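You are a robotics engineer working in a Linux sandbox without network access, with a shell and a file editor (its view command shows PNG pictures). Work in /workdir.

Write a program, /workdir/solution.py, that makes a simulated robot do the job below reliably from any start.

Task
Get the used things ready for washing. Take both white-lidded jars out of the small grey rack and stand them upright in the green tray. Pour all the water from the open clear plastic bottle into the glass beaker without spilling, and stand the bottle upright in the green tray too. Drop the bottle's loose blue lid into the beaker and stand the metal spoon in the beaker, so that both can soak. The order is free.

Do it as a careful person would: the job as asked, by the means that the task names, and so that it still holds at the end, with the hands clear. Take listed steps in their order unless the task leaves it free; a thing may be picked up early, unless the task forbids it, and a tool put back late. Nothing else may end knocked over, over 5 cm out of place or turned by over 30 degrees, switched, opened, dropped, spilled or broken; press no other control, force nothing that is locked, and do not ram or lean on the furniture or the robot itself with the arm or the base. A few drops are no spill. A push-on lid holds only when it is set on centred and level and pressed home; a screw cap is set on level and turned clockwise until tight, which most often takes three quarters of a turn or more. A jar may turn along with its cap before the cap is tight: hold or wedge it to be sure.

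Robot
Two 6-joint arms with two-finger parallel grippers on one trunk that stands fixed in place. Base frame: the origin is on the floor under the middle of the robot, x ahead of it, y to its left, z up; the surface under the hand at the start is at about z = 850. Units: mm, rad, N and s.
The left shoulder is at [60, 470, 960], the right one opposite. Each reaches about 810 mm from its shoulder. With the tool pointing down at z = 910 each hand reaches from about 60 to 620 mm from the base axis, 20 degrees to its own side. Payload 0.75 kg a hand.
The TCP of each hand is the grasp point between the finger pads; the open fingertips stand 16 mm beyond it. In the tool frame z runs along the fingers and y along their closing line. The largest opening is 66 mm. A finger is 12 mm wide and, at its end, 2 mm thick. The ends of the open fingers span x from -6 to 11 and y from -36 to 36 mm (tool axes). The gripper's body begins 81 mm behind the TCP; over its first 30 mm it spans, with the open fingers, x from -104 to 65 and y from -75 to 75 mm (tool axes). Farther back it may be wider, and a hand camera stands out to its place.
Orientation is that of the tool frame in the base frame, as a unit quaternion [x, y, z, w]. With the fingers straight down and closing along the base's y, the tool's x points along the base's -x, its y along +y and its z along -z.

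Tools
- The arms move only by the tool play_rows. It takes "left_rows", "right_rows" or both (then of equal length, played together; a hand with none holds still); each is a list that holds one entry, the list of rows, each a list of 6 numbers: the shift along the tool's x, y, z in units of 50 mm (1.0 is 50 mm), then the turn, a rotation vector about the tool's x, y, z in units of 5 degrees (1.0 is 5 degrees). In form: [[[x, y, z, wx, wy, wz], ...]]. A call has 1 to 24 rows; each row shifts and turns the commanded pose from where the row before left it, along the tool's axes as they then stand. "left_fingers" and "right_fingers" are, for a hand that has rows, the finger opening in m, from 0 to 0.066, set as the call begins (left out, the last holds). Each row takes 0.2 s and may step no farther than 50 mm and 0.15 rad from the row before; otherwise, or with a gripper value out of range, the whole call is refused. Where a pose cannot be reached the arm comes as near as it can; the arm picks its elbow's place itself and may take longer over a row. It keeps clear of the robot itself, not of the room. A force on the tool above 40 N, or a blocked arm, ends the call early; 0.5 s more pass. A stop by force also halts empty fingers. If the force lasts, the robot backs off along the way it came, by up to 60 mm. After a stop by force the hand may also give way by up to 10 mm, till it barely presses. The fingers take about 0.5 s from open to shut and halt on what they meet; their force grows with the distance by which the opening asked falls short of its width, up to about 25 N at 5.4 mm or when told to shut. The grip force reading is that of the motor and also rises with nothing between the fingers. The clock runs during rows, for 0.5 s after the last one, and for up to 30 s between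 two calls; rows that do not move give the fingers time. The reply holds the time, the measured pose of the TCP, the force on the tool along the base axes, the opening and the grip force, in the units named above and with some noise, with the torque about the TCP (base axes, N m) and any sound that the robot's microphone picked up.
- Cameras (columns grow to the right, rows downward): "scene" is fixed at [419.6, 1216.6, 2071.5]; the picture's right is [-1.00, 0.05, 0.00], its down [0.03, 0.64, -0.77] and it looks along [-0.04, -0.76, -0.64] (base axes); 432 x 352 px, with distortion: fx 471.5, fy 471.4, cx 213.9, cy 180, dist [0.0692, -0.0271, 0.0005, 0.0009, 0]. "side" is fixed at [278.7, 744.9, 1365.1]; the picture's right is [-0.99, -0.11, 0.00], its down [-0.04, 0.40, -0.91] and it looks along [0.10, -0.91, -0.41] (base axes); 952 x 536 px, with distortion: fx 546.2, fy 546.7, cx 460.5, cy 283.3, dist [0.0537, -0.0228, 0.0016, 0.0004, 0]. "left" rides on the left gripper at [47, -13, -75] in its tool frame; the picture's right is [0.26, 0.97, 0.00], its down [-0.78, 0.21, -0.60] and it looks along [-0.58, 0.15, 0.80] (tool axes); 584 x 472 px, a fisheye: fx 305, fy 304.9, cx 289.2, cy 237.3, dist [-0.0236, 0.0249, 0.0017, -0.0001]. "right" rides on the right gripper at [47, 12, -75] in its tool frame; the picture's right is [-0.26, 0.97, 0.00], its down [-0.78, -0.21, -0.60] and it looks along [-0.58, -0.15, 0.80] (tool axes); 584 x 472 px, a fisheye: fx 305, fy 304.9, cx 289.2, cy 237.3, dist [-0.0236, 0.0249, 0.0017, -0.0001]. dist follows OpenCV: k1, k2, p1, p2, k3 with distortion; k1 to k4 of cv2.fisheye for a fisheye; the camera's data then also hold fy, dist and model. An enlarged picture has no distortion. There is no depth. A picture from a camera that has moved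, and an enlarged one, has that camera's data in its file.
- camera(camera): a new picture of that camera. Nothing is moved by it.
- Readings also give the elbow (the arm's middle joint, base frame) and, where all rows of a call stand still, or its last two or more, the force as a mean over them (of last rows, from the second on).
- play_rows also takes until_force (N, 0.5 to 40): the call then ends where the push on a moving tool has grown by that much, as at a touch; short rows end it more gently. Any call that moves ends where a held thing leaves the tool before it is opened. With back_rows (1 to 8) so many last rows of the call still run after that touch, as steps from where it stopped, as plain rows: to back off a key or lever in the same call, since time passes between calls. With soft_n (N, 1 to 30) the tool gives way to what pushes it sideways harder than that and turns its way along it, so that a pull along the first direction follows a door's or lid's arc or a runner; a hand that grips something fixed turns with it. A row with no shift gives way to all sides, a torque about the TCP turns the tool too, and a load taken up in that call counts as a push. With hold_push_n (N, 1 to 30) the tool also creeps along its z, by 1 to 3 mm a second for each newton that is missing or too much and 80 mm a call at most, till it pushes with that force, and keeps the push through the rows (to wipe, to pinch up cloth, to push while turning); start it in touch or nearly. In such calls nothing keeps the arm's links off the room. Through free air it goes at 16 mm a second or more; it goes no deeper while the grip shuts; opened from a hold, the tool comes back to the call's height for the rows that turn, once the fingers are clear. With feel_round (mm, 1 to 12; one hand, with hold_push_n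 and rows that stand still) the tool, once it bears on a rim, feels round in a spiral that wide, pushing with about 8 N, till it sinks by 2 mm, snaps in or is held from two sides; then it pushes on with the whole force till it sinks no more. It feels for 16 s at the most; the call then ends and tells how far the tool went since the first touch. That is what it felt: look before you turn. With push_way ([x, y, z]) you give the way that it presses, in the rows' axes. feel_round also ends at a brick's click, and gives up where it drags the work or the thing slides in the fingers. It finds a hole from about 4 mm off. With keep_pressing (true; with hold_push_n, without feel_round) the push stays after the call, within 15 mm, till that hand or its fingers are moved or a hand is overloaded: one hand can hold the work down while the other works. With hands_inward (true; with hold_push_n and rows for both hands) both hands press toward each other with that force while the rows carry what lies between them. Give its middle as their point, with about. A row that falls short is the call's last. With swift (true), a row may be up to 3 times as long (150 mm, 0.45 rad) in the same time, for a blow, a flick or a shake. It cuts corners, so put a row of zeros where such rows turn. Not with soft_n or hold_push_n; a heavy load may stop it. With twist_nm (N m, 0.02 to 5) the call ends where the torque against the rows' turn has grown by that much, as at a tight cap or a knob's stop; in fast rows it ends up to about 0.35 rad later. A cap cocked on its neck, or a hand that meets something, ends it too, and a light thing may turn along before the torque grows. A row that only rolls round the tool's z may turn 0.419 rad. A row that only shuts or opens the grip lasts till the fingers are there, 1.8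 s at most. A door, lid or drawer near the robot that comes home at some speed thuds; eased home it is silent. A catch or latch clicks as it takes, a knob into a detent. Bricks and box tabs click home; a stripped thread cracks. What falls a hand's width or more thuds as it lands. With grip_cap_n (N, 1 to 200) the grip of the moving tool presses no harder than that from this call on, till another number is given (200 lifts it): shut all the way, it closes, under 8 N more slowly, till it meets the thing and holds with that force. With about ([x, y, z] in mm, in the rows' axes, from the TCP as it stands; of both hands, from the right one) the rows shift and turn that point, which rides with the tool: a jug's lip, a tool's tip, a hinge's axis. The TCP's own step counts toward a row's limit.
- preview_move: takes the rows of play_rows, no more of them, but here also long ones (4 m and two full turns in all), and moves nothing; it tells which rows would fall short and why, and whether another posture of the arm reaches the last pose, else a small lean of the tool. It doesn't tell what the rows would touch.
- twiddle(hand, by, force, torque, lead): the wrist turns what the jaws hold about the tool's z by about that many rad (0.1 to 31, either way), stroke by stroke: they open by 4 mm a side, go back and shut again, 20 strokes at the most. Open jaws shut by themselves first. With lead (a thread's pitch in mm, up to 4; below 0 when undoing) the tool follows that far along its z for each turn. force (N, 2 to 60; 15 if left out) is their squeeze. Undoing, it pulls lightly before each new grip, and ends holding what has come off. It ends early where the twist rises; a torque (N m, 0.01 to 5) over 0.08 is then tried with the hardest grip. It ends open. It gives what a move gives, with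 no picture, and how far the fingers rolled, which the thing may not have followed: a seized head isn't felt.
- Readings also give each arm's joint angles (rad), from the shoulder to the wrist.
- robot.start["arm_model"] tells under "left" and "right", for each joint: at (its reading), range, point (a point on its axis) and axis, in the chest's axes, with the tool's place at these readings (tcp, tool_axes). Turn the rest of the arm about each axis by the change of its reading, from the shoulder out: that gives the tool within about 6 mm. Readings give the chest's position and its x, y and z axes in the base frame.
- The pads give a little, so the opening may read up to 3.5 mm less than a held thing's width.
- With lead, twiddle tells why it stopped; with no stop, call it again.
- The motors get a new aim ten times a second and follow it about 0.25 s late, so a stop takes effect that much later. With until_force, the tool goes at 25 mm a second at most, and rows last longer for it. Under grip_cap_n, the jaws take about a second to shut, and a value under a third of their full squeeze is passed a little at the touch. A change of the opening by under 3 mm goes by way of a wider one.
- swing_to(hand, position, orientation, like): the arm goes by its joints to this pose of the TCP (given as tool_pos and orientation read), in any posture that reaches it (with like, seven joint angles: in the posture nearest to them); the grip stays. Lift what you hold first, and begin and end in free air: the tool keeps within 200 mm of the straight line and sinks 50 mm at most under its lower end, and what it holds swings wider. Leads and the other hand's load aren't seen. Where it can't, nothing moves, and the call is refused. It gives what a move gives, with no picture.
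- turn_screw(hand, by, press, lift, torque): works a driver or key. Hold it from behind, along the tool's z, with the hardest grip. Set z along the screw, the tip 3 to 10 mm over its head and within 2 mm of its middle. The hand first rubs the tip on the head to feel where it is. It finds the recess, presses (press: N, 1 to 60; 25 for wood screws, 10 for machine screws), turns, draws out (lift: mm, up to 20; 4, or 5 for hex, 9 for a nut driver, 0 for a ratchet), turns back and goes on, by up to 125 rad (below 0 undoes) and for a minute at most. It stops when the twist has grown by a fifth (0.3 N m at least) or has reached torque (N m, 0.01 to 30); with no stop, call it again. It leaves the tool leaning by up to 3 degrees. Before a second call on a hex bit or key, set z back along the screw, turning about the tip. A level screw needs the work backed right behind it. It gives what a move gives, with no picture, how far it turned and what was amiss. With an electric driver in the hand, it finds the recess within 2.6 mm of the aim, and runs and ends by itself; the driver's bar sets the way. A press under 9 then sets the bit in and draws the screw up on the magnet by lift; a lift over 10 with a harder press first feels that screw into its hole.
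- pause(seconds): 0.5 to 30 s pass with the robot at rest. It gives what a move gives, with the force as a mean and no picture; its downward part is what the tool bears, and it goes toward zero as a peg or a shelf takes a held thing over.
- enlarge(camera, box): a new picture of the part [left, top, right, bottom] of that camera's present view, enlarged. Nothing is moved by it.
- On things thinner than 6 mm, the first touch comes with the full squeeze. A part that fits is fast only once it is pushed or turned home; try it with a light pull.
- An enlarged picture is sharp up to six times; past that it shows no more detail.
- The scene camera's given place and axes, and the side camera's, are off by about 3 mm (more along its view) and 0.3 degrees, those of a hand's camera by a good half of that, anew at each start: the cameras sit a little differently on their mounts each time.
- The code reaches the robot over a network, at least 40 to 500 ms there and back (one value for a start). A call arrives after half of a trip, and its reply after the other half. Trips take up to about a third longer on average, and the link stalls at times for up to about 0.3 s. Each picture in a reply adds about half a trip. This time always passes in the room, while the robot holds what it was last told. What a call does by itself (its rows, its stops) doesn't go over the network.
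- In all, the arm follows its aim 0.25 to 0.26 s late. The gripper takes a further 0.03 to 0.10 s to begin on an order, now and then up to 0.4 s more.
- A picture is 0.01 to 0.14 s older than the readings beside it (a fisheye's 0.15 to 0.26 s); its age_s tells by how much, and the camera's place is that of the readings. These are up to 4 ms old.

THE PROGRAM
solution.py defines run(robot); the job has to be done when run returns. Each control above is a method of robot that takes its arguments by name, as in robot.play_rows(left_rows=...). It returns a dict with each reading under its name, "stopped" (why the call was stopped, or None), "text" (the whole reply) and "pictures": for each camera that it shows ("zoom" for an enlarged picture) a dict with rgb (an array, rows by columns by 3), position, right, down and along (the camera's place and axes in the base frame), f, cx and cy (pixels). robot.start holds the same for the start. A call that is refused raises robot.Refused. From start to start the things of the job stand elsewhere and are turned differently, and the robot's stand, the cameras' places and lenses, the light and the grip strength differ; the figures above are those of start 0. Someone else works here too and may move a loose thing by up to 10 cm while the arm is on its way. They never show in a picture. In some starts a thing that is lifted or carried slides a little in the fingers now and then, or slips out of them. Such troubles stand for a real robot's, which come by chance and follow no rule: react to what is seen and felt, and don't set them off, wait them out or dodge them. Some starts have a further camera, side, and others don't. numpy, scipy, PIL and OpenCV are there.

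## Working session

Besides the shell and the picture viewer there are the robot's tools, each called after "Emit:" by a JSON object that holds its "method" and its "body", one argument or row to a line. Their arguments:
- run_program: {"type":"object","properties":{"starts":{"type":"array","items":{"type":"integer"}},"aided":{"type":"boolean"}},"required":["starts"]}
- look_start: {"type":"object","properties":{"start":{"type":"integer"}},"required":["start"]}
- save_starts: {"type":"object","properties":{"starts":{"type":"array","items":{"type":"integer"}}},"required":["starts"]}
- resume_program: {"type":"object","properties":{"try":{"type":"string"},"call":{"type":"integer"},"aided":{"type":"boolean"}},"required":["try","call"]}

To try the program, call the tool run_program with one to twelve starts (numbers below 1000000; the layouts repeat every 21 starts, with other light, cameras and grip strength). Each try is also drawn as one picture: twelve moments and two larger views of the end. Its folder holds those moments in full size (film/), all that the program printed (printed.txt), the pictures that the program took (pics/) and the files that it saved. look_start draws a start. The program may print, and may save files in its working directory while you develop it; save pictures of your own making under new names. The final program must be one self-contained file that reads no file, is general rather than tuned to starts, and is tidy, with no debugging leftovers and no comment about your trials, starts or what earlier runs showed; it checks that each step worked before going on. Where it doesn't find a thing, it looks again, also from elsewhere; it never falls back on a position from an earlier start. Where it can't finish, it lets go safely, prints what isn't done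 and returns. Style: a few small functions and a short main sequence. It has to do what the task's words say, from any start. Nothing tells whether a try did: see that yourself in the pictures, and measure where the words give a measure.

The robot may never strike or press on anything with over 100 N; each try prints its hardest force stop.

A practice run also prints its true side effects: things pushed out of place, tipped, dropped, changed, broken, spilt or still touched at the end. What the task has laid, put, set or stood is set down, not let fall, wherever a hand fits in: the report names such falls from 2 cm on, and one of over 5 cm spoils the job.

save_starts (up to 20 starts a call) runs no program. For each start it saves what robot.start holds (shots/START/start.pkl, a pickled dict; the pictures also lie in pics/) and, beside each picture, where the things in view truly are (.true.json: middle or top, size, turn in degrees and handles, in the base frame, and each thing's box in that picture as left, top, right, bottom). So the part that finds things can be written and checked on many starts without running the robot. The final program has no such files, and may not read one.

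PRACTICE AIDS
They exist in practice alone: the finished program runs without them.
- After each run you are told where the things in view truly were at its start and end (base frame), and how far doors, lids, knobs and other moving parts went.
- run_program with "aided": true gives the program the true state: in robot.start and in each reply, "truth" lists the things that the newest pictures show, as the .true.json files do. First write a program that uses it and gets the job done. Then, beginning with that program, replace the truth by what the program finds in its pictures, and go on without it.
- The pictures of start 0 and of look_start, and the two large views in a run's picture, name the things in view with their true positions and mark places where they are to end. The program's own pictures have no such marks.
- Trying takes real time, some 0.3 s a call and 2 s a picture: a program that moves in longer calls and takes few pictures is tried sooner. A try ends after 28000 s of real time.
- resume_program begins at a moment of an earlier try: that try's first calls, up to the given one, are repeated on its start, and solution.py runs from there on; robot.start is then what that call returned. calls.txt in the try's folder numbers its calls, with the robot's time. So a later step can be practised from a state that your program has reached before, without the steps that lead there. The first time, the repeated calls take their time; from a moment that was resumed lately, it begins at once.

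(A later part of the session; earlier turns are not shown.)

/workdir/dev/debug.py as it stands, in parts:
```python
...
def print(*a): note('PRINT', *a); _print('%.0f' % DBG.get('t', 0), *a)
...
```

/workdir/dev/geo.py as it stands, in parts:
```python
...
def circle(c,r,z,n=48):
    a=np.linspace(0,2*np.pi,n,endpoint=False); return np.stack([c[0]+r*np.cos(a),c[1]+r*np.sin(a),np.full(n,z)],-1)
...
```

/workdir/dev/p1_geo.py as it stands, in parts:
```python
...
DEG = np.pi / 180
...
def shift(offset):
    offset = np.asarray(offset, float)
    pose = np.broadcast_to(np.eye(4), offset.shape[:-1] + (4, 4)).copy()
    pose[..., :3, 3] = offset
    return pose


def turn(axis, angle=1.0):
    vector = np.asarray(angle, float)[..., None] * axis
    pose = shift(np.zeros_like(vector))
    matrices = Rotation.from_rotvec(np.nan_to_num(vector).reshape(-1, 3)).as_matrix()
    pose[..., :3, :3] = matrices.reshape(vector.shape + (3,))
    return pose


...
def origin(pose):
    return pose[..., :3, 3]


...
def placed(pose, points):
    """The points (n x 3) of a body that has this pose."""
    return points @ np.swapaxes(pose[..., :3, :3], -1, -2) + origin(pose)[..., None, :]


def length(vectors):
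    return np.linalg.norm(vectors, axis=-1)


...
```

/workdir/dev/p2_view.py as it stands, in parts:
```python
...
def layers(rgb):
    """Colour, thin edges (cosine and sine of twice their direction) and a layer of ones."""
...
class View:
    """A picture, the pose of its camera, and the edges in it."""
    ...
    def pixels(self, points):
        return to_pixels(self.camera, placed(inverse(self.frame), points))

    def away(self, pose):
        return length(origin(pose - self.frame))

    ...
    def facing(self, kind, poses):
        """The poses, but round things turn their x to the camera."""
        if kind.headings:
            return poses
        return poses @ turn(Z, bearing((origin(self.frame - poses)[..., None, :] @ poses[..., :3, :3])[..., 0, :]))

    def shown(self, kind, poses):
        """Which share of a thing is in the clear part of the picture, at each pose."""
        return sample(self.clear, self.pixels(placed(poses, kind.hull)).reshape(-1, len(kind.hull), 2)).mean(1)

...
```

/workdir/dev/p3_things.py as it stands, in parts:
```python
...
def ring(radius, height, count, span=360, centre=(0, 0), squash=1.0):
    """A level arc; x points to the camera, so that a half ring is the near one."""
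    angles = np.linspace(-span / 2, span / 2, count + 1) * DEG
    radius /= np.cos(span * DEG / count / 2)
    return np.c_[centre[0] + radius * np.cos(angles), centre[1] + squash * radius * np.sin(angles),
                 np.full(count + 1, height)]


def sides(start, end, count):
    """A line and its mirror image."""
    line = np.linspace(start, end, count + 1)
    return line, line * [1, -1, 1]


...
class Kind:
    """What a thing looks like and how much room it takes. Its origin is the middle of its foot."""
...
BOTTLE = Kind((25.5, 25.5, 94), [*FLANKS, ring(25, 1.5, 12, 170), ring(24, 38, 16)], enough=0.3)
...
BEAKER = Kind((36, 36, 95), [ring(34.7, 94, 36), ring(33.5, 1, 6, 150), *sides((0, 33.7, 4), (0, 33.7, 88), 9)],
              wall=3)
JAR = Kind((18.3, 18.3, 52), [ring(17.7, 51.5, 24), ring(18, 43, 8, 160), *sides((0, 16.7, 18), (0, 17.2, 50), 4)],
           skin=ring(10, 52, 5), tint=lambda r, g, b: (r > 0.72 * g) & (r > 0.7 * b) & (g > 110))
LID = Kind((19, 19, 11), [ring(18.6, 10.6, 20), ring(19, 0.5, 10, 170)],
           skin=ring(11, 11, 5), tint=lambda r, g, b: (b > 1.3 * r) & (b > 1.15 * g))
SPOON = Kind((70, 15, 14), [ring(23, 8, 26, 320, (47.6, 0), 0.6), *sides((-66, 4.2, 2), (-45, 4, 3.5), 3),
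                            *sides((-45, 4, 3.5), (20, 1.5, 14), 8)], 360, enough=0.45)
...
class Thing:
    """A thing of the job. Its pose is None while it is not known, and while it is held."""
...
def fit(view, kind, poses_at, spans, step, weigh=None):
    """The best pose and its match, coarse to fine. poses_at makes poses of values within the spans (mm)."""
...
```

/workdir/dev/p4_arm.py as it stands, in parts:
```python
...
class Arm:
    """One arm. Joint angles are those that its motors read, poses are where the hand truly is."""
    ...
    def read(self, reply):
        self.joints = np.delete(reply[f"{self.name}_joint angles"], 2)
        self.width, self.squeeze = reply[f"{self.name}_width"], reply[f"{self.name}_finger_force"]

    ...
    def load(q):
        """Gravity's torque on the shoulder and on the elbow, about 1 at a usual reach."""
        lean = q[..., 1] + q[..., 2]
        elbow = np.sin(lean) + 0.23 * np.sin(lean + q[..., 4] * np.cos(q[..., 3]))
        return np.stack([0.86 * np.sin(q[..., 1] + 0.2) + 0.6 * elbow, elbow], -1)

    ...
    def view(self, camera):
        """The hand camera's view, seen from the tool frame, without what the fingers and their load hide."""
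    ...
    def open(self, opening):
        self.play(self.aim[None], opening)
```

```bash
cd /workdir/dev && cat t6.py held.py looks.py ed.py tr.sh t4.py pl.sh; ls /workdir/runs; df -h /workdir | tail -1
```

```text
# in-hand fit against truth
import sys,pickle,cv2,numpy as np,glob
from tv import *
TN = {'lid': ['water bottle lid'], 'bottle': ['rinse water bottle'], 'spoon': ['powder spoon'],'first jar': ['slurry jar', 'sample jar'], 'second jar': ['slurry jar', 'sample jar']}
class R: pass
for run in sorted(glob.glob('/workdir/runs/01[0-9]*')):
    L=pickle.load(open(run+'/log.pkl','rb')); R.start=L['start']; poured=False
    for e in L['events']:
        if e[0]=='pour': poured=True
        if e[0]=='look' and e[5] and sys.argv[1] in e[5]:
            rep=L['calls'][e[1]-1][2]; cam=list(rep['pictures'].values())[0]
            arm=Arm(R,e[2]); arm.read(L['calls'][e[1]-2][2]); v=arm.view(cam)
            kind={'bottle':EMPTY_BOTTLE if poured else BOTTLE,'spoon':SPOON,'lid':LID}.get(e[5],JAR)
            P0=inverse(e[6]); t0=time.time()
            at=lambda u: shift(u*[1,0,1])@turn(Y,u[:,1]/60)@P0
            P,sc=fit(v,kind,at,(16,20,16),2.0,lambda u,_: 1-length(u)/150)
            P1,sc1=fit(v,kind,at,(2,2,2),1.0)
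            H=e[3]@inverse(arm.mount)
            tr={t['name']:t for t in rep['truth'] if t.get('centre',t.get('top'))[0]<720}
            offs=[np.array(tr[a].get('centre',tr[a].get('top')))[:2]-origin(e[4][b])[:2] for a,b in (('jar tray','tray'),('lab beaker','beaker')) if a in tr and e[4][b] is not None]
            mid=np.array([[0,0,{'spoon':7,'lid':5.5,'bottle':47}.get(e[5],24)]])
            xs=[tr[n] for n in TN[e[5]] if n in tr]
            d=None
            if xs and offs:
                x=min(xs,key=lambda x:length(x['centre']-origin(H))); c=placed(inverse(H),(x['centre']-np.r_[np.mean(offs,0),0])[None])[0]; d=c-placed(P0,mid)[0]
                tl=[np.arccos((H@Q)[2,2])/DEG for Q in (P0,P)]
            print(run[-11:],e[1],e[5],'%.2f %.2f'%(sc1,sc),'fit',(placed(P,mid)-placed(P0,mid))[0][[0,2]],'rot %.1f'%(rotation_vector(P@inverse(P0))[1]/DEG),'true',None if d is None else (d[[0,2]],'tilt nom %.0f fit %.0f true %d'%(*tl,x['tilt'])),'roll',e[6][2,0]<0,'%.1fs'%(time.time()-t0))
import sys,pickle,cv2,numpy as np
from tv import *
ims=[]
for run in sys.argv[2:]:
    L=pickle.load(open(f'/workdir/runs/{run}/log.pkl','rb'))
    for e in L['events']:
        if e[0]=='look' and e[5] and sys.argv[1] in e[5]:
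            cam=list(L['calls'][e[1]-1][2]['pictures'].values())[0]
            v=View(cam,layers(cam['rgb']))
            class R: start=L['start']
            v.frame=Arm(R,e[2]).mount
            kind={'bottle':BOTTLE,'spoon':SPOON,'lid':LID}.get(e[5],JAR)
            im=np.ascontiguousarray((255*(cam['rgb']/255.)**0.7).astype(np.uint8)[...,::-1])
            P=inverse(e[6]); 
            if not kind.headings: c=placed(e[6],origin(v.frame)[None])[0]; P=P@turn(Z,bearing(c))
            for p in v.pixels(placed(P,kind.outline[0])): cv2.circle(im,(int(p[0]),int(p[1])),1,(0,0,255),-1)
            im=np.ascontiguousarray(im[::-1,::-1]); cv2.putText(im,'%s %d'%(run[9:],e[1]),(3,14),0,0.5,(0,255,255),1); ims.append(im)
ims=ims[:9]
while len(ims)%3: ims.append(ims[0]*0)
cv2.imwrite('out.png',np.vstack([np.hstack(ims[i:i+3]) for i in range(0,len(ims),3)]))
# looks.py NAME RUN... : crops of hand pictures round a thing, with edges and the fitted outline
import sys,pickle,cv2,numpy as np
from tv import *
name=sys.argv[1]; ims=[]
for run in sys.argv[2:]:
    L=pickle.load(open(f'/workdir/runs/{run}/log.pkl','rb'))
    last={}
    for e in L['events']:
        if e[0]=='  see' and e[2]==name: last[e[1]]=e
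    for n,e in last.items():
        cam=list(L['calls'][n-1][2]['pictures'].values())[0]
        v=View(cam,layers(cam['rgb'])); v.frame=e[5]; P=e[4]
        if v.away(P)>330: continue
        kind={'bottle':BOTTLE,'beaker':BEAKER,'spoon':SPOON,'lid':LID,'tray':TRAY}.get(name,JAR)
        px=v.pixels(placed(P,kind.outline[0])); c=px.mean(0); h=np.ptp(px,axis=0).max()*0.65
        M=np.array([[-110/h,0,110+c[0]*110/h],[0,-110/h,110+c[1]*110/h]])
        a=cv2.warpAffine(cam['rgb'][...,::-1],M,(220,220),flags=cv2.INTER_CUBIC)
        b=cv2.warpAffine((255-255*np.clip(np.hypot(v.edges[...,0],v.edges[...,1]),0,1)).astype(np.uint8),M,(220,220)); b=np.dstack([b]*3)
        for p in px@M[:,:2].T+M[:,2]: cv2.circle(b,(int(p[0]),int(p[1])),1,(0,0,255),-1)
        cv2.putText(a,'%s %d %.2f'%(run[9:],n,e[3]),(3,14),0,0.5,(0,0,255),1)
        ims.append(np.hstack([a,b]))
while len(ims)%4: ims.append(ims[0]*0)
cv2.imwrite('out.png',np.vstack([np.hstack(ims[i:i+4]) for i in range(0,len(ims),4)]))
def sub(f,a,b,n=1):
    s=open(f).read(); assert s.count(a)==n,(f,a,s.count(a)); open(f,'w').write(s.replace(a,b))
def between(f,a,b,new):
    s=open(f).read(); i=s.index(a); j=s.index(b,i) if b else len(s); open(f,'w').write(s[:i]+new+s[j:])
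#!/bin/sh
# concise trace
for r in "$@"; do echo "== $r"; grep -v -e '   see ' -e '   errors' -e ' look ' -e 'trouble$' /workdir/runs/$r/trace.txt | awk '!s[$0]++' | sed -e 's/ q \[.*//' -e 's/  */ /g' | cut -c1-170; done
# offline planning check on all layouts, with true places
import tv; from tv import *
NM=dict(zip(KN,['tray','rack','beaker','lid','first jar','second jar','bottle','spoon']))
def world_of(s):
    W=Map(Fake(s)); T=tposes(s)
    for n,t in zip(KN,W.things): W.put(t,T[n] if t.kind.headings else shift(origin(T[n])),1)
    for a in W.arms:
        side=np.sign(a.shoulder[1]); a.joints=a.solve(shift(a.shoulder + [15, side * 340, 190]) @ attitude(side * np.pi / 2, np.pi / 2),1)
    return W
def desc(W,m,op,ign):
    if m.cost==np.inf: return 'INF'
    q=m.path(); g=W.gaps(*m.arm.body(q,op),*ign).min(0); names=['bench','stand','panel','sw','cell','cellR','cellL','cruc','mixer','disp']+[t.name for t in W.standing(*ign)]
    i=1+np.argmin(g[1:]); return '%.0f%s %s%.0f'%(m.cost,'' if m.flip>0 else 'F',names[i][:4],g[i])
if __name__=='__main__':
  for s in map(int,sys.argv[1:]):
    W=world_of(s); t0=time.time(); out=['%d'%s]
    for th,later in [(W.bottle,lambda a,g:plan_pour(W,a,g).cost+min(plan_tray(W,a,g,W.bottle,spot).cost,12))]+[(j,lambda a,g,j=j:min(plan_tray(W,a,g,j,spot).cost,12)) for j in W.jars]+[(W.lid,lambda a,g:plan_drop(W,a,g).cost),(W.spoon,lambda a,g:plan_dip(W,a,g).cost)]:
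        if th.kind in (BOTTLE,JAR): spot=allot(W,th)
        try: m,g=plan_pick(W,th,later)
        except Failed as e: out.append(str(e)); continue
        a=m.arm; o='%s %s p%.0f [%s]'%(th.name[:3],a.name[0],np.arcsin(-g[2,2])/DEG,desc(W,m,66,[th])); th.pose=None
        if th is W.bottle: o+=' pour[%s]'%desc(W,plan_pour(W,a,g),51,[])
        if th is W.lid: o+=' [%s]'%desc(W,plan_drop(W,a,g),52,[])
        elif th is W.spoon: o+=' [%s]'%desc(W,plan_dip(W,a,g),24,[])
        else:
            m=plan_tray(W,a,g,th,spot); o+=' [%s]'%desc(W,m,2*th.kind.size[1]+16,[])
            th.done=True
            if m.cost<np.inf: W.put(th,shift(origin(m.poses[3]@inverse(g))+4*Z),1); o+=str(placed(inverse(W.tray.pose),origin(th.pose)[None])[0,:2].astype(int))
        out.append(o)
    print(' | '.join(out),'%.0fs'%(time.time()-t0),flush=True)
(OMP_NUM_THREADS=1 python3 t4.py 0 1 2 3 4 5 6 7 8 9 10 > a.txt &  OMP_NUM_THREADS=1 python3 t4.py 11 12 13 14 15 16 17 18 19 20 > b.txt; wait); cat a.txt b.txt | sed 's/| lid[^|]*|/|/'
003_start0
004_start0
004_start5
005_start13
006_start1
006_start4
007_start0
008_start0
009_start1
009_start2
009_start3
009_start4
010_start10
010_start11
010_start4
010_start5
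010_start6
010_start7
010_start8
010_start9
/dev/vda        252G  2.9G   79G   4% /
```

```bash
cd /workdir/dev && cat tv.py && cat > after.py <<'EOF'
# after.py TAG RUN... : the first look after an event, cropped round the beaker
import sys,pickle,cv2,numpy as np
from tv import *
ims=[]
for run in sys.argv[2:]:
    L=pickle.load(open(f'/workdir/runs/{run}/log.pkl','rb')); armed=False; pick=None
    for e in L['events']:
        if e[0]==sys.argv[1]: armed=True; pick=None
        if e[0]=='look' and armed: pick=e; armed=False
    if pick is None: continue
    e=pick
    cam=list(L['calls'][e[1]-1][2]['pictures'].values())[0]
    v=View(cam,layers(cam['rgb'])); v.frame=e[3]
    im=np.ascontiguousarray(cam['rgb'][...,::-1])
    P=v.facing(BEAKER,e[4]['beaker'])
    for p in v.pixels(placed(P,BEAKER.outline[0])): cv2.circle(im,(int(p[0]),int(p[1])),1,(0,0,255),-1)
    im=np.ascontiguousarray(im[::-1,::-1]); cv2.putText(im,'%s %d'%(run[9:],e[1]),(3,14),0,0.5,(0,255,255),1); ims.append(im)
ims=ims[:9]
while len(ims)%3: ims.append(ims[0]*0)
cv2.imwrite('out.png',np.vstack([np.hstack(ims[i:i+3]) for i in range(0,len(ims),3)]))
EOF
python3 after.py dip 008_start0 009_start1 009_start3 010_start4 010_start5 010_start6 010_start7 010_start9 010_start10 && cp out.png o1.png && python3 after.py drop 008_start0 009_start1 009_start3 010_start4 010_start5 010_start6 010_start7 010_start9 010_start10
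```

```text
import sys,time,pickle,glob; from truth import *; from sheet import sheet
exec(''.join(open(f).read() for f in sorted(glob.glob('/workdir/dev/p[0-9]_*.py'))))
np.set_printoptions(suppress=True,linewidth=200,precision=1)
KN={'jar tray':TRAY,'rack':RACK,'lab beaker':BEAKER,'water bottle lid':LID,'slurry jar':JAR,'sample jar':JAR,'rinse water bottle':BOTTLE,'powder spoon':SPOON}
def trace(*a): pass
def tposes(s):
    T=truth(s if s<40 else s%21); T['rack']=dict(centre=np.array(T['sample jar']['centre'])+[19,40,0],yaw=90); out={}
    for n,k in KN.items():
        t=T[n]; c=np.array(t.get('centre',t.get('top')),float); a=t['yaw']*DEG; c[2]=BENCH+(4 if k is JAR else 0)
        if k is BEAKER: c[:2]+=2*np.array([np.cos(a),np.sin(a)])
        out[n]=shift(c)@turn(Z,a)
    return out
def paint(im,view,kind,pose,col,k=1):
    for a,b in zip(*[view.pixels(placed(view.facing(kind,pose),p)) for p in kind.outline]):
        d=(b-a)/(length(b-a)+1e-9)*1.5; cv2.line(im,tuple(((a-d+.5)*k*16-8).clip(-99999,99999).astype(int).tolist()),tuple(((a+d+.5)*k*16-8).clip(-99999,99999).astype(int).tolist()),col,1,cv2.LINE_AA,4)
def edgeim(v):
    e=v.edges@[1,1j]; return cv2.cvtColor(np.dstack([(np.angle(e)%(2*np.pi))*90/np.pi,np.full(e.shape,200),np.abs(e).clip(0,1)*255]).astype(np.uint8),cv2.COLOR_HSV2RGB)
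class Fake:
    def __init__(self,s): self.start=start(s if s<40 else s%21); self.next=None
    def camera(self,camera):
        q,cam=self.next; return {camera+'_joint angles':np.insert(q,2,0),camera+'_width':66,'pictures':{camera:cam}}
```

View /workdir/dev/o1.png

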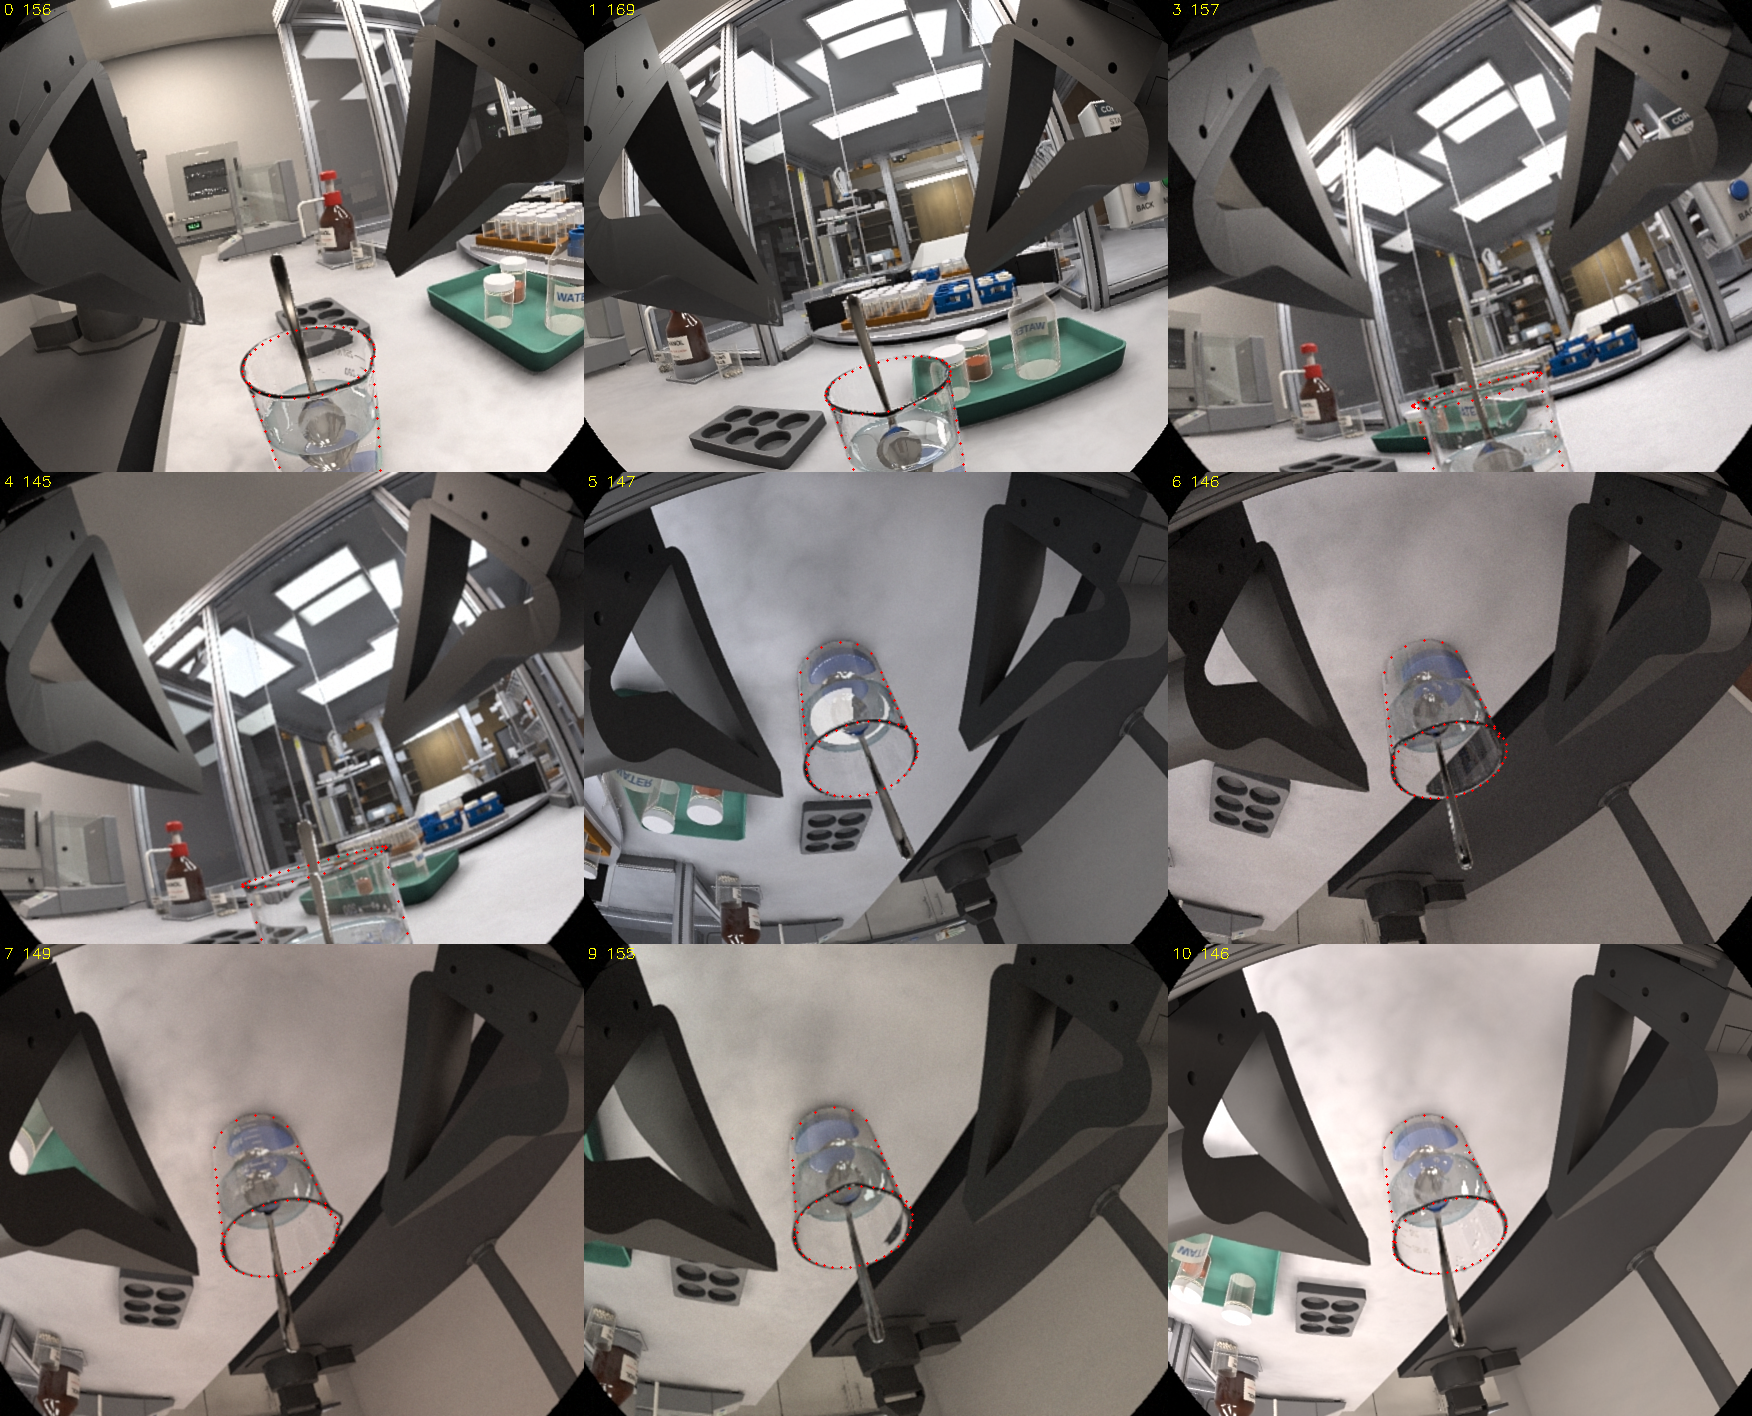

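View /workdir/dev/out.png

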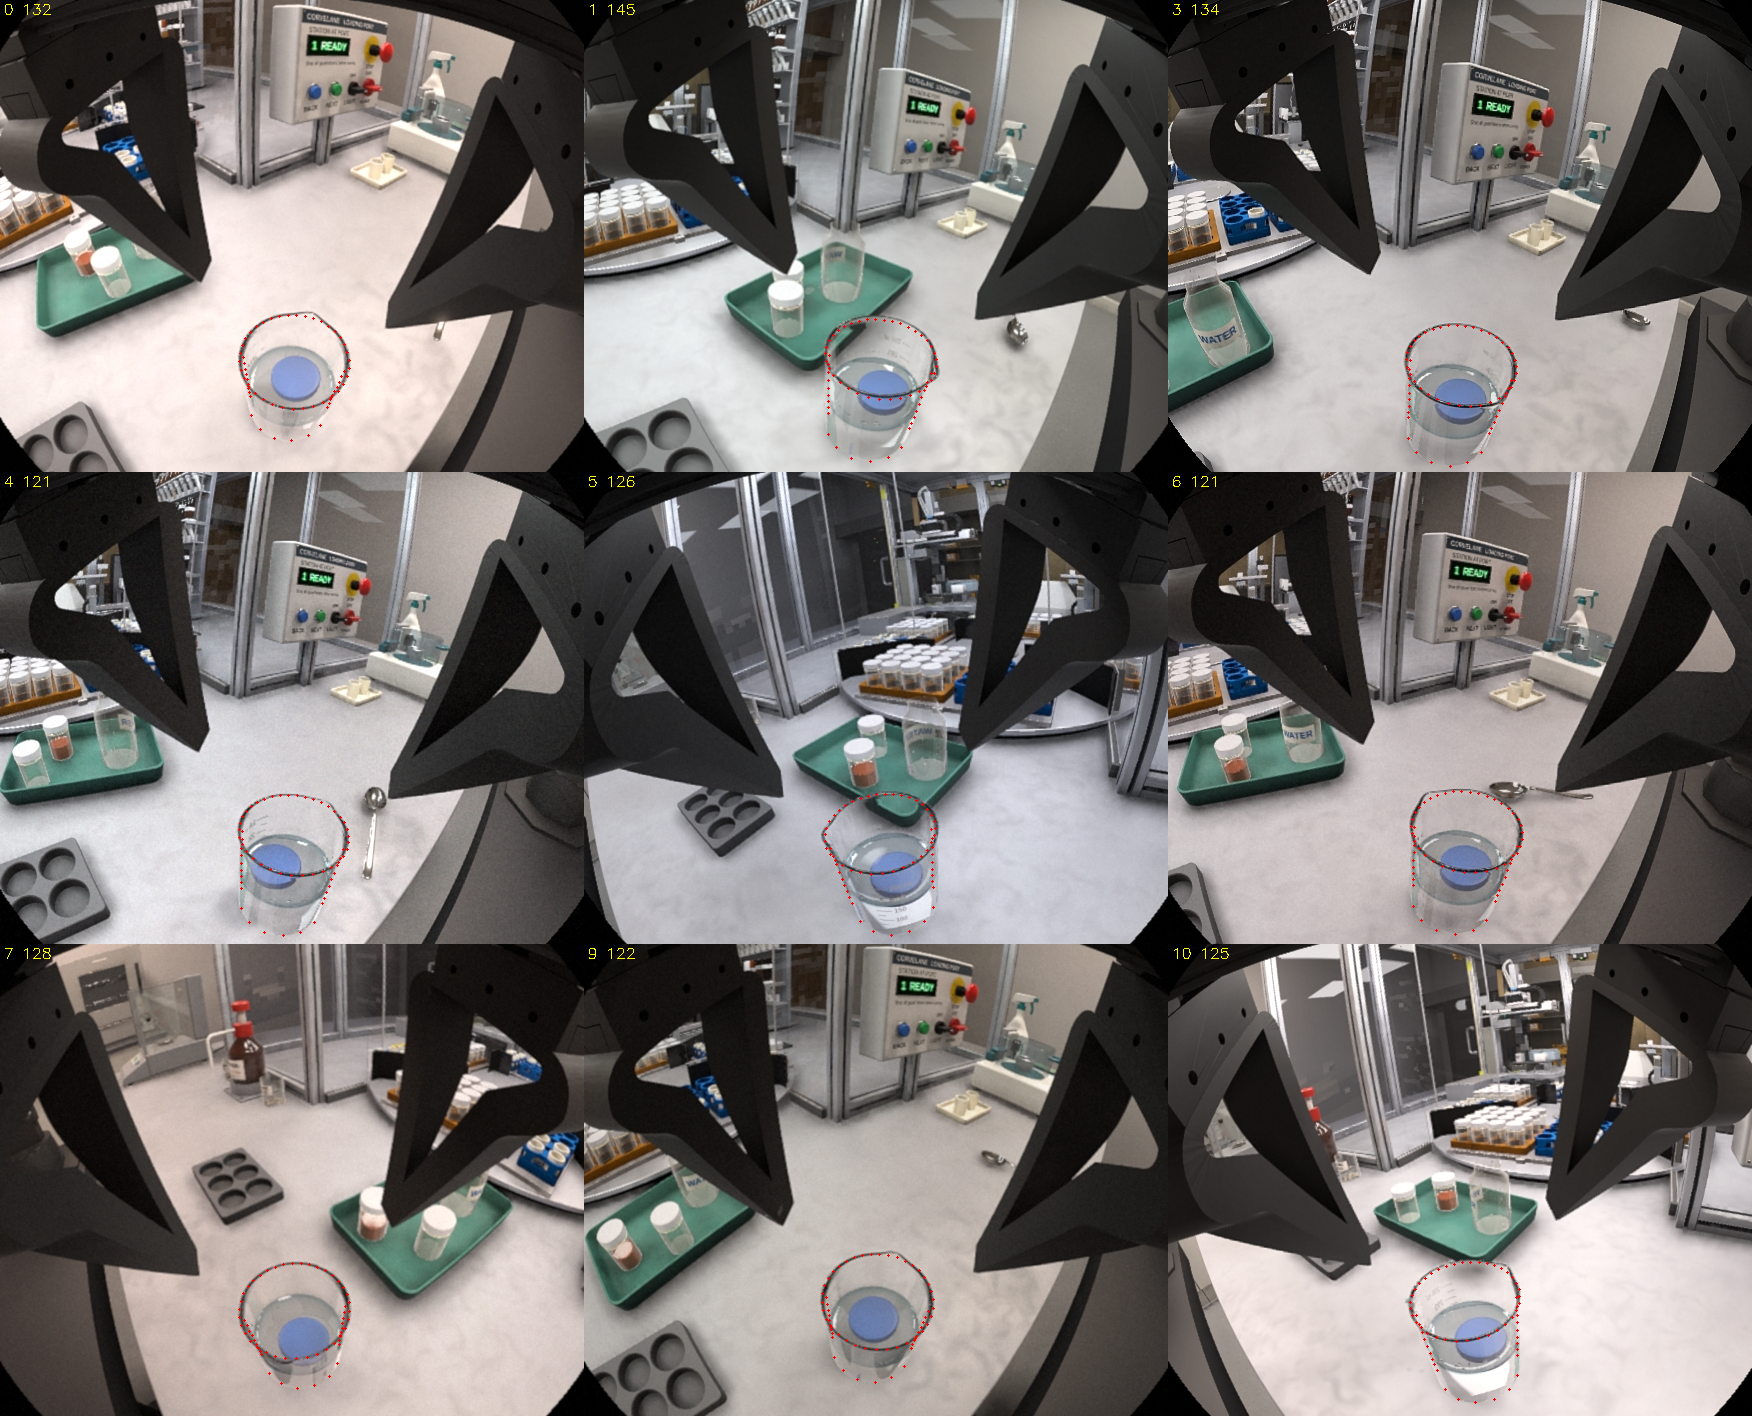

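```bash
cd /workdir/dev && cat > t7.py <<'EOF'
# content checks on recorded looks
import sys,pickle,cv2,numpy as np,glob
from tv import *
class R: pass
WATER = Kind((33, 33, 0), [ring(32.5, 0, 24)])
HANDLE = Kind((4, 4, 135), sides((0, 2, 60), (0, 4, 132), 10))
for run in sorted(glob.glob(sys.argv[1])):
    L=pickle.load(open(run+'/log.pkl','rb')); R.start=L['start']; st=''
    for e in L['events']:
        if e[0] in('pour','drop','dip') and e[0] not in st: st+=e[0]
        if e[0]=='look' and e[4]['beaker'] is not None:
            cam=list(L['calls'][e[1]-1][2]['pictures'].values())[0]
            arm=Arm(R,e[2]); arm.read(L['calls'][e[1]-2][2])
            if e[5]: arm.held=Thing('x',{'bottle':BOTTLE,'spoon':SPOON,'lid':LID}.get(e[5],JAR)); arm.grip=e[6]
            v=arm.view(cam); v.frame=e[3]; B=e[4]['beaker']
            if v.away(B)>330 or v.shown(BEAKER,B)<0.6: continue
            P,sw=fit(v,WATER,lambda u: B@shift(u+[0,0,42]),(1,1,26),2.0)
            Q,sl=fit(v,LID,lambda u: B@shift(u+[0,0,26]),(14,14,24),3.0)
            H,sh=fit(v,HANDLE,lambda u: B@shift(u[:,:2]@[X,Y])@turn(u[:,2:]@[X,Y]/100),(16,16,35,35),4.0)
            ray=origin(B-v.frame)+[0,0,50]
            print(run[-11:],e[1],'%-12s'%st,'%-10s'%e[5],'d%.0f el%.0f shown %.2f'%(v.away(B),np.arcsin(-ray[2]/length(ray))/DEG,v.shown(BEAKER,B)),'water %.0f %.2f'%(P[2,3]-850,sw),'lid %.0f %.2f'%(Q[2,3]-850,sl),'handle %.2f'%sh)
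EOF
python3 t7.py '/workdir/runs/01*' | sort -k3,3 -s
```

```text
010_start10 17              None       d287 el60 shown 1.00 water 30 0.45 lid -1 0.00 handle 0.63
010_start10 20              None       d285 el48 shown 1.00 water 20 0.57 lid -1 0.00 handle 0.38
010_start11 31              None       d317 el41 shown 1.00 water 30 0.54 lid -1 0.00 handle 0.43
/010_start4 16              None       d258 el73 shown 1.00 water 34 0.55 lid -1 0.00 handle 0.82
/010_start4 19              None       d247 el39 shown 0.96 water 32 0.56 lid -1 0.00 handle 0.39
/010_start5 19              None       d281 el48 shown 1.00 water 28 0.47 lid -1 -0.00 handle 0.41
/010_start6 15              None       d260 el72 shown 0.99 water 33 0.55 lid -1 -0.00 handle 0.98
/010_start6 18              None       d286 el50 shown 1.00 water 23 0.53 lid -1 -0.00 handle 0.31
/010_start7 23              None       d321 el11 shown 1.00 water 27 0.42 lid 33 0.08 handle 0.25
/010_start8 18              None       d288 el55 shown 1.00 water 34 0.51 lid -1 0.00 handle 0.74
/010_start8 21              None       d279 el50 shown 0.96 water 21 0.52 lid -1 0.00 handle 0.44
010_start10 30              bottle     d315 el9 shown 1.00 water 30 0.49 lid -1 0.00 handle 0.42
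010_start11 41              bottle     d313 el9 shown 1.00 water 29 0.43 lid 20 0.05 handle 0.22
/010_start4 31              bottle     d326 el20 shown 0.94 water 30 0.50 lid -1 0.00 handle 0.29
/010_start5 30              bottle     d314 el8 shown 0.92 water 28 0.40 lid -1 0.00 handle 0.53
/010_start6 29              bottle     d326 el20 shown 0.92 water 30 0.55 lid 32 0.00 handle 0.31
/010_start7 33              bottle     d326 el20 shown 0.88 water 30 0.49 lid 51 0.27 handle 0.31
/010_start8 32              bottle     d313 el9 shown 1.00 water 27 0.41 lid 18 0.03 handle 0.23
/010_start9 32              bottle     d313 el9 shown 1.00 water 29 0.46 lid -1 0.00 handle 0.37
010_start11 117 pour         None       d290 el14 shown 0.67 water 50 0.35 lid 23 0.25 handle 0.23
/010_start4 63 pour         None       d251 el37 shown 0.83 water 50 0.54 lid -1 -0.00 handle 0.45
/010_start4 105 pour         None       d261 el21 shown 1.00 water 51 0.41 lid -1 0.00 handle 0.28
/010_start5 43 pour         bottle     d199 el4 shown 0.73 water 49 0.41 lid -1 0.00 handle 0.61
/010_start7 65 pour         None       d287 el33 shown 0.83 water 54 0.50 lid -1 0.00 handle 0.29
/010_start7 99 pour         second jar d198 el48 shown 0.67 water 53 0.67 lid -1 0.00 handle 0.31
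/010_start8 66 pour         None       d313 el42 shown 1.00 water 50 0.66 lid -1 -0.00 handle 0.53
/010_start9 106 pour         None       d249 el31 shown 1.00 water 49 0.64 lid -1 0.00 handle 0.28
010_start10 125 pourdrop     None       d272 el54 shown 1.00 water 53 0.55 lid 38 0.57 handle 0.85
010_start11 136 pourdrop     None       d286 el79 shown 1.00 water 56 0.63 lid 39 0.78 handle 0.91
/010_start4 121 pourdrop     None       d272 el55 shown 1.00 water 56 0.53 lid 35 0.46 handle 0.54
/010_start4 128 pourdrop     None       d234 el42 shown 0.75 water 50 0.58 lid 37 0.49 handle 0.30
/010_start5 126 pourdrop     None       d271 el54 shown 1.00 water 49 0.53 lid 40 0.60 handle 0.77
/010_start6 121 pourdrop     None       d269 el54 shown 1.00 water 45 0.54 lid 36 0.63 handle 0.51
/010_start7 128 pourdrop     None       d283 el68 shown 1.00 water 47 0.52 lid 39 0.53 handle 0.90
/010_start8 123 pourdrop     None       d270 el54 shown 1.00 water 57 0.60 lid 35 0.58 handle 0.59
/010_start9 122 pourdrop     None       d279 el66 shown 1.00 water 58 0.53 lid 35 0.76 handle 0.92
/010_start9 134 pourdrop     None       d208 el46 shown 0.88 water 51 0.56 lid 34 0.54 handle 0.40
010_start10 146 pourdropdip  None       d250 el46 shown 1.00 water 57 0.45 lid 45 0.12 handle 0.68
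/010_start5 147 pourdropdip  None       d255 el48 shown 1.00 water 57 0.44 lid 6 0.27 handle 0.75
/010_start6 146 pourdropdip  None       d250 el47 shown 1.00 water 57 0.41 lid 6 0.11 handle 0.72
/010_start7 149 pourdropdip  None       d245 el46 shown 1.00 water 55 0.49 lid 0 0.13 handle 0.74
/010_start9 155 pourdropdip  None       d247 el49 shown 1.00 water 58 0.48 lid 23 0.08 handle 0.72/workdir/dev/t7.py:21: DeprecationWarning: Conversion of an array with ndim > 0 to a scalar is deprecated, and will error in future. Ensure you extract a single element from your array before performing this operation. (Deprecated NumPy 1.25.)
  print(run[-11:],e[1],'%-12s'%st,'%-10s'%e[5],'d%.0f el%.0f shown %.2f'%(v.away(B),np.arcsin(-ray[2]/length(ray))/DEG,v.shown(BEAKER,B)),'water %.0f %.2f'%(P[2,3]-850,sw),'lid %.0f %.2f'%(Q[2,3]-850,sl),'handle %.2f'%sh)
```

```bash
cd /workdir/dev && python3 t6.py bottle 2>&1 | cut -c1-220
```

```text
010_start10 30 bottle 0.40 0.51 fit [-5.1  0.1] rot -4.4 true (array([-3.4, -0.5]), 'tilt nom 5 fit 0 true 4') roll True 0.1s
010_start10 44 bottle 0.42 0.42 fit [-2.   0.9] rot -0.6 true (array([-3.2,  0.8]), 'tilt nom 5 fit 4 true 2') roll True 0.1s
010_start11 41 bottle 0.46 0.46 fit [-2.3  0.8] rot -0.1 true (array([-1. ,  2.9]), 'tilt nom 5 fit 5 true 4') roll True 0.1s
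010_start11 68 bottle 0.33 0.34 fit [-0.6  3.4] rot 2.3 true (array([1.3, 2.7]), 'tilt nom 5 fit 8 true 4') roll True 0.2s
/010_start4 31 bottle 0.25 0.33 fit [-4.1 -3.4] rot -0.0 true (array([-4.6, -0.5]), 'tilt nom 2 fit 2 true 2') roll True 0.1s
/010_start4 43 bottle 0.47 0.46 fit [-3. -0.] rot 1.6 true (array([-3.9,  0.1]), 'tilt nom 3 fit 2 true 3') roll True 0.1s
/010_start5 30 bottle 0.43 0.44 fit [-2.9  1.7] rot -3.7 true (array([-2.8,  0.7]), 'tilt nom 5 fit 1 true 4') roll True 0.1s
/010_start5 43 bottle 0.25 0.37 fit [7.5 6.8] rot -7.9 true (array([4.5, 4. ]), 'tilt nom 5 fit 3 true 2') roll True 0.1s
/010_start6 29 bottle 0.44 0.44 fit [-2.2  0.3] rot -3.1 true (array([-1.8, -2.3]), 'tilt nom 3 fit 6 true 3') roll True 0.1s
/010_start6 41 bottle 0.34 0.35 fit [-3.1  2.7] rot 4.4 true (array([-1.1, -0.7]), 'tilt nom 3 fit 1 true 1') roll True 0.1s
/010_start7 33 bottle 0.34 0.34 fit [-0.3  0.7] rot 2.4 true (array([0.6, 0.6]), 'tilt nom 3 fit 0 true 3') roll True 0.1s
/010_start7 45 bottle 0.37 0.37 fit [1.4 1. ] rot 2.1 true (array([ 0.3, -0.6]), 'tilt nom 3 fit 1 true 3') roll True 0.1s
/010_start8 32 bottle 0.41 0.41 fit [ 1.9 -0.2] rot -2.7 true (array([ 1.3, -2.9]), 'tilt nom 5 fit 2 true 5') roll True 0.2s
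/010_start8 46 bottle 0.32 0.37 fit [ 3.6 -4.1] rot 2.5 true (array([ 3.2, -8.4]), 'tilt nom 5 fit 7 true 5') roll True 0.1s
/010_start9 32 bottle 0.28 0.29 fit [2.4 9.6] rot -2.4 true (array([ 0.1, -2.1]), 'tilt nom 5 fit 3 true 1') roll True 0.1s
/010_start9 56 bottle 0.34 0.43 fit [ 7.5 -0.2] rot -11.9 true (array([ 3.4, -1.9]), 'tilt nom 5 fit 7 true 4') roll True 0.1s
```

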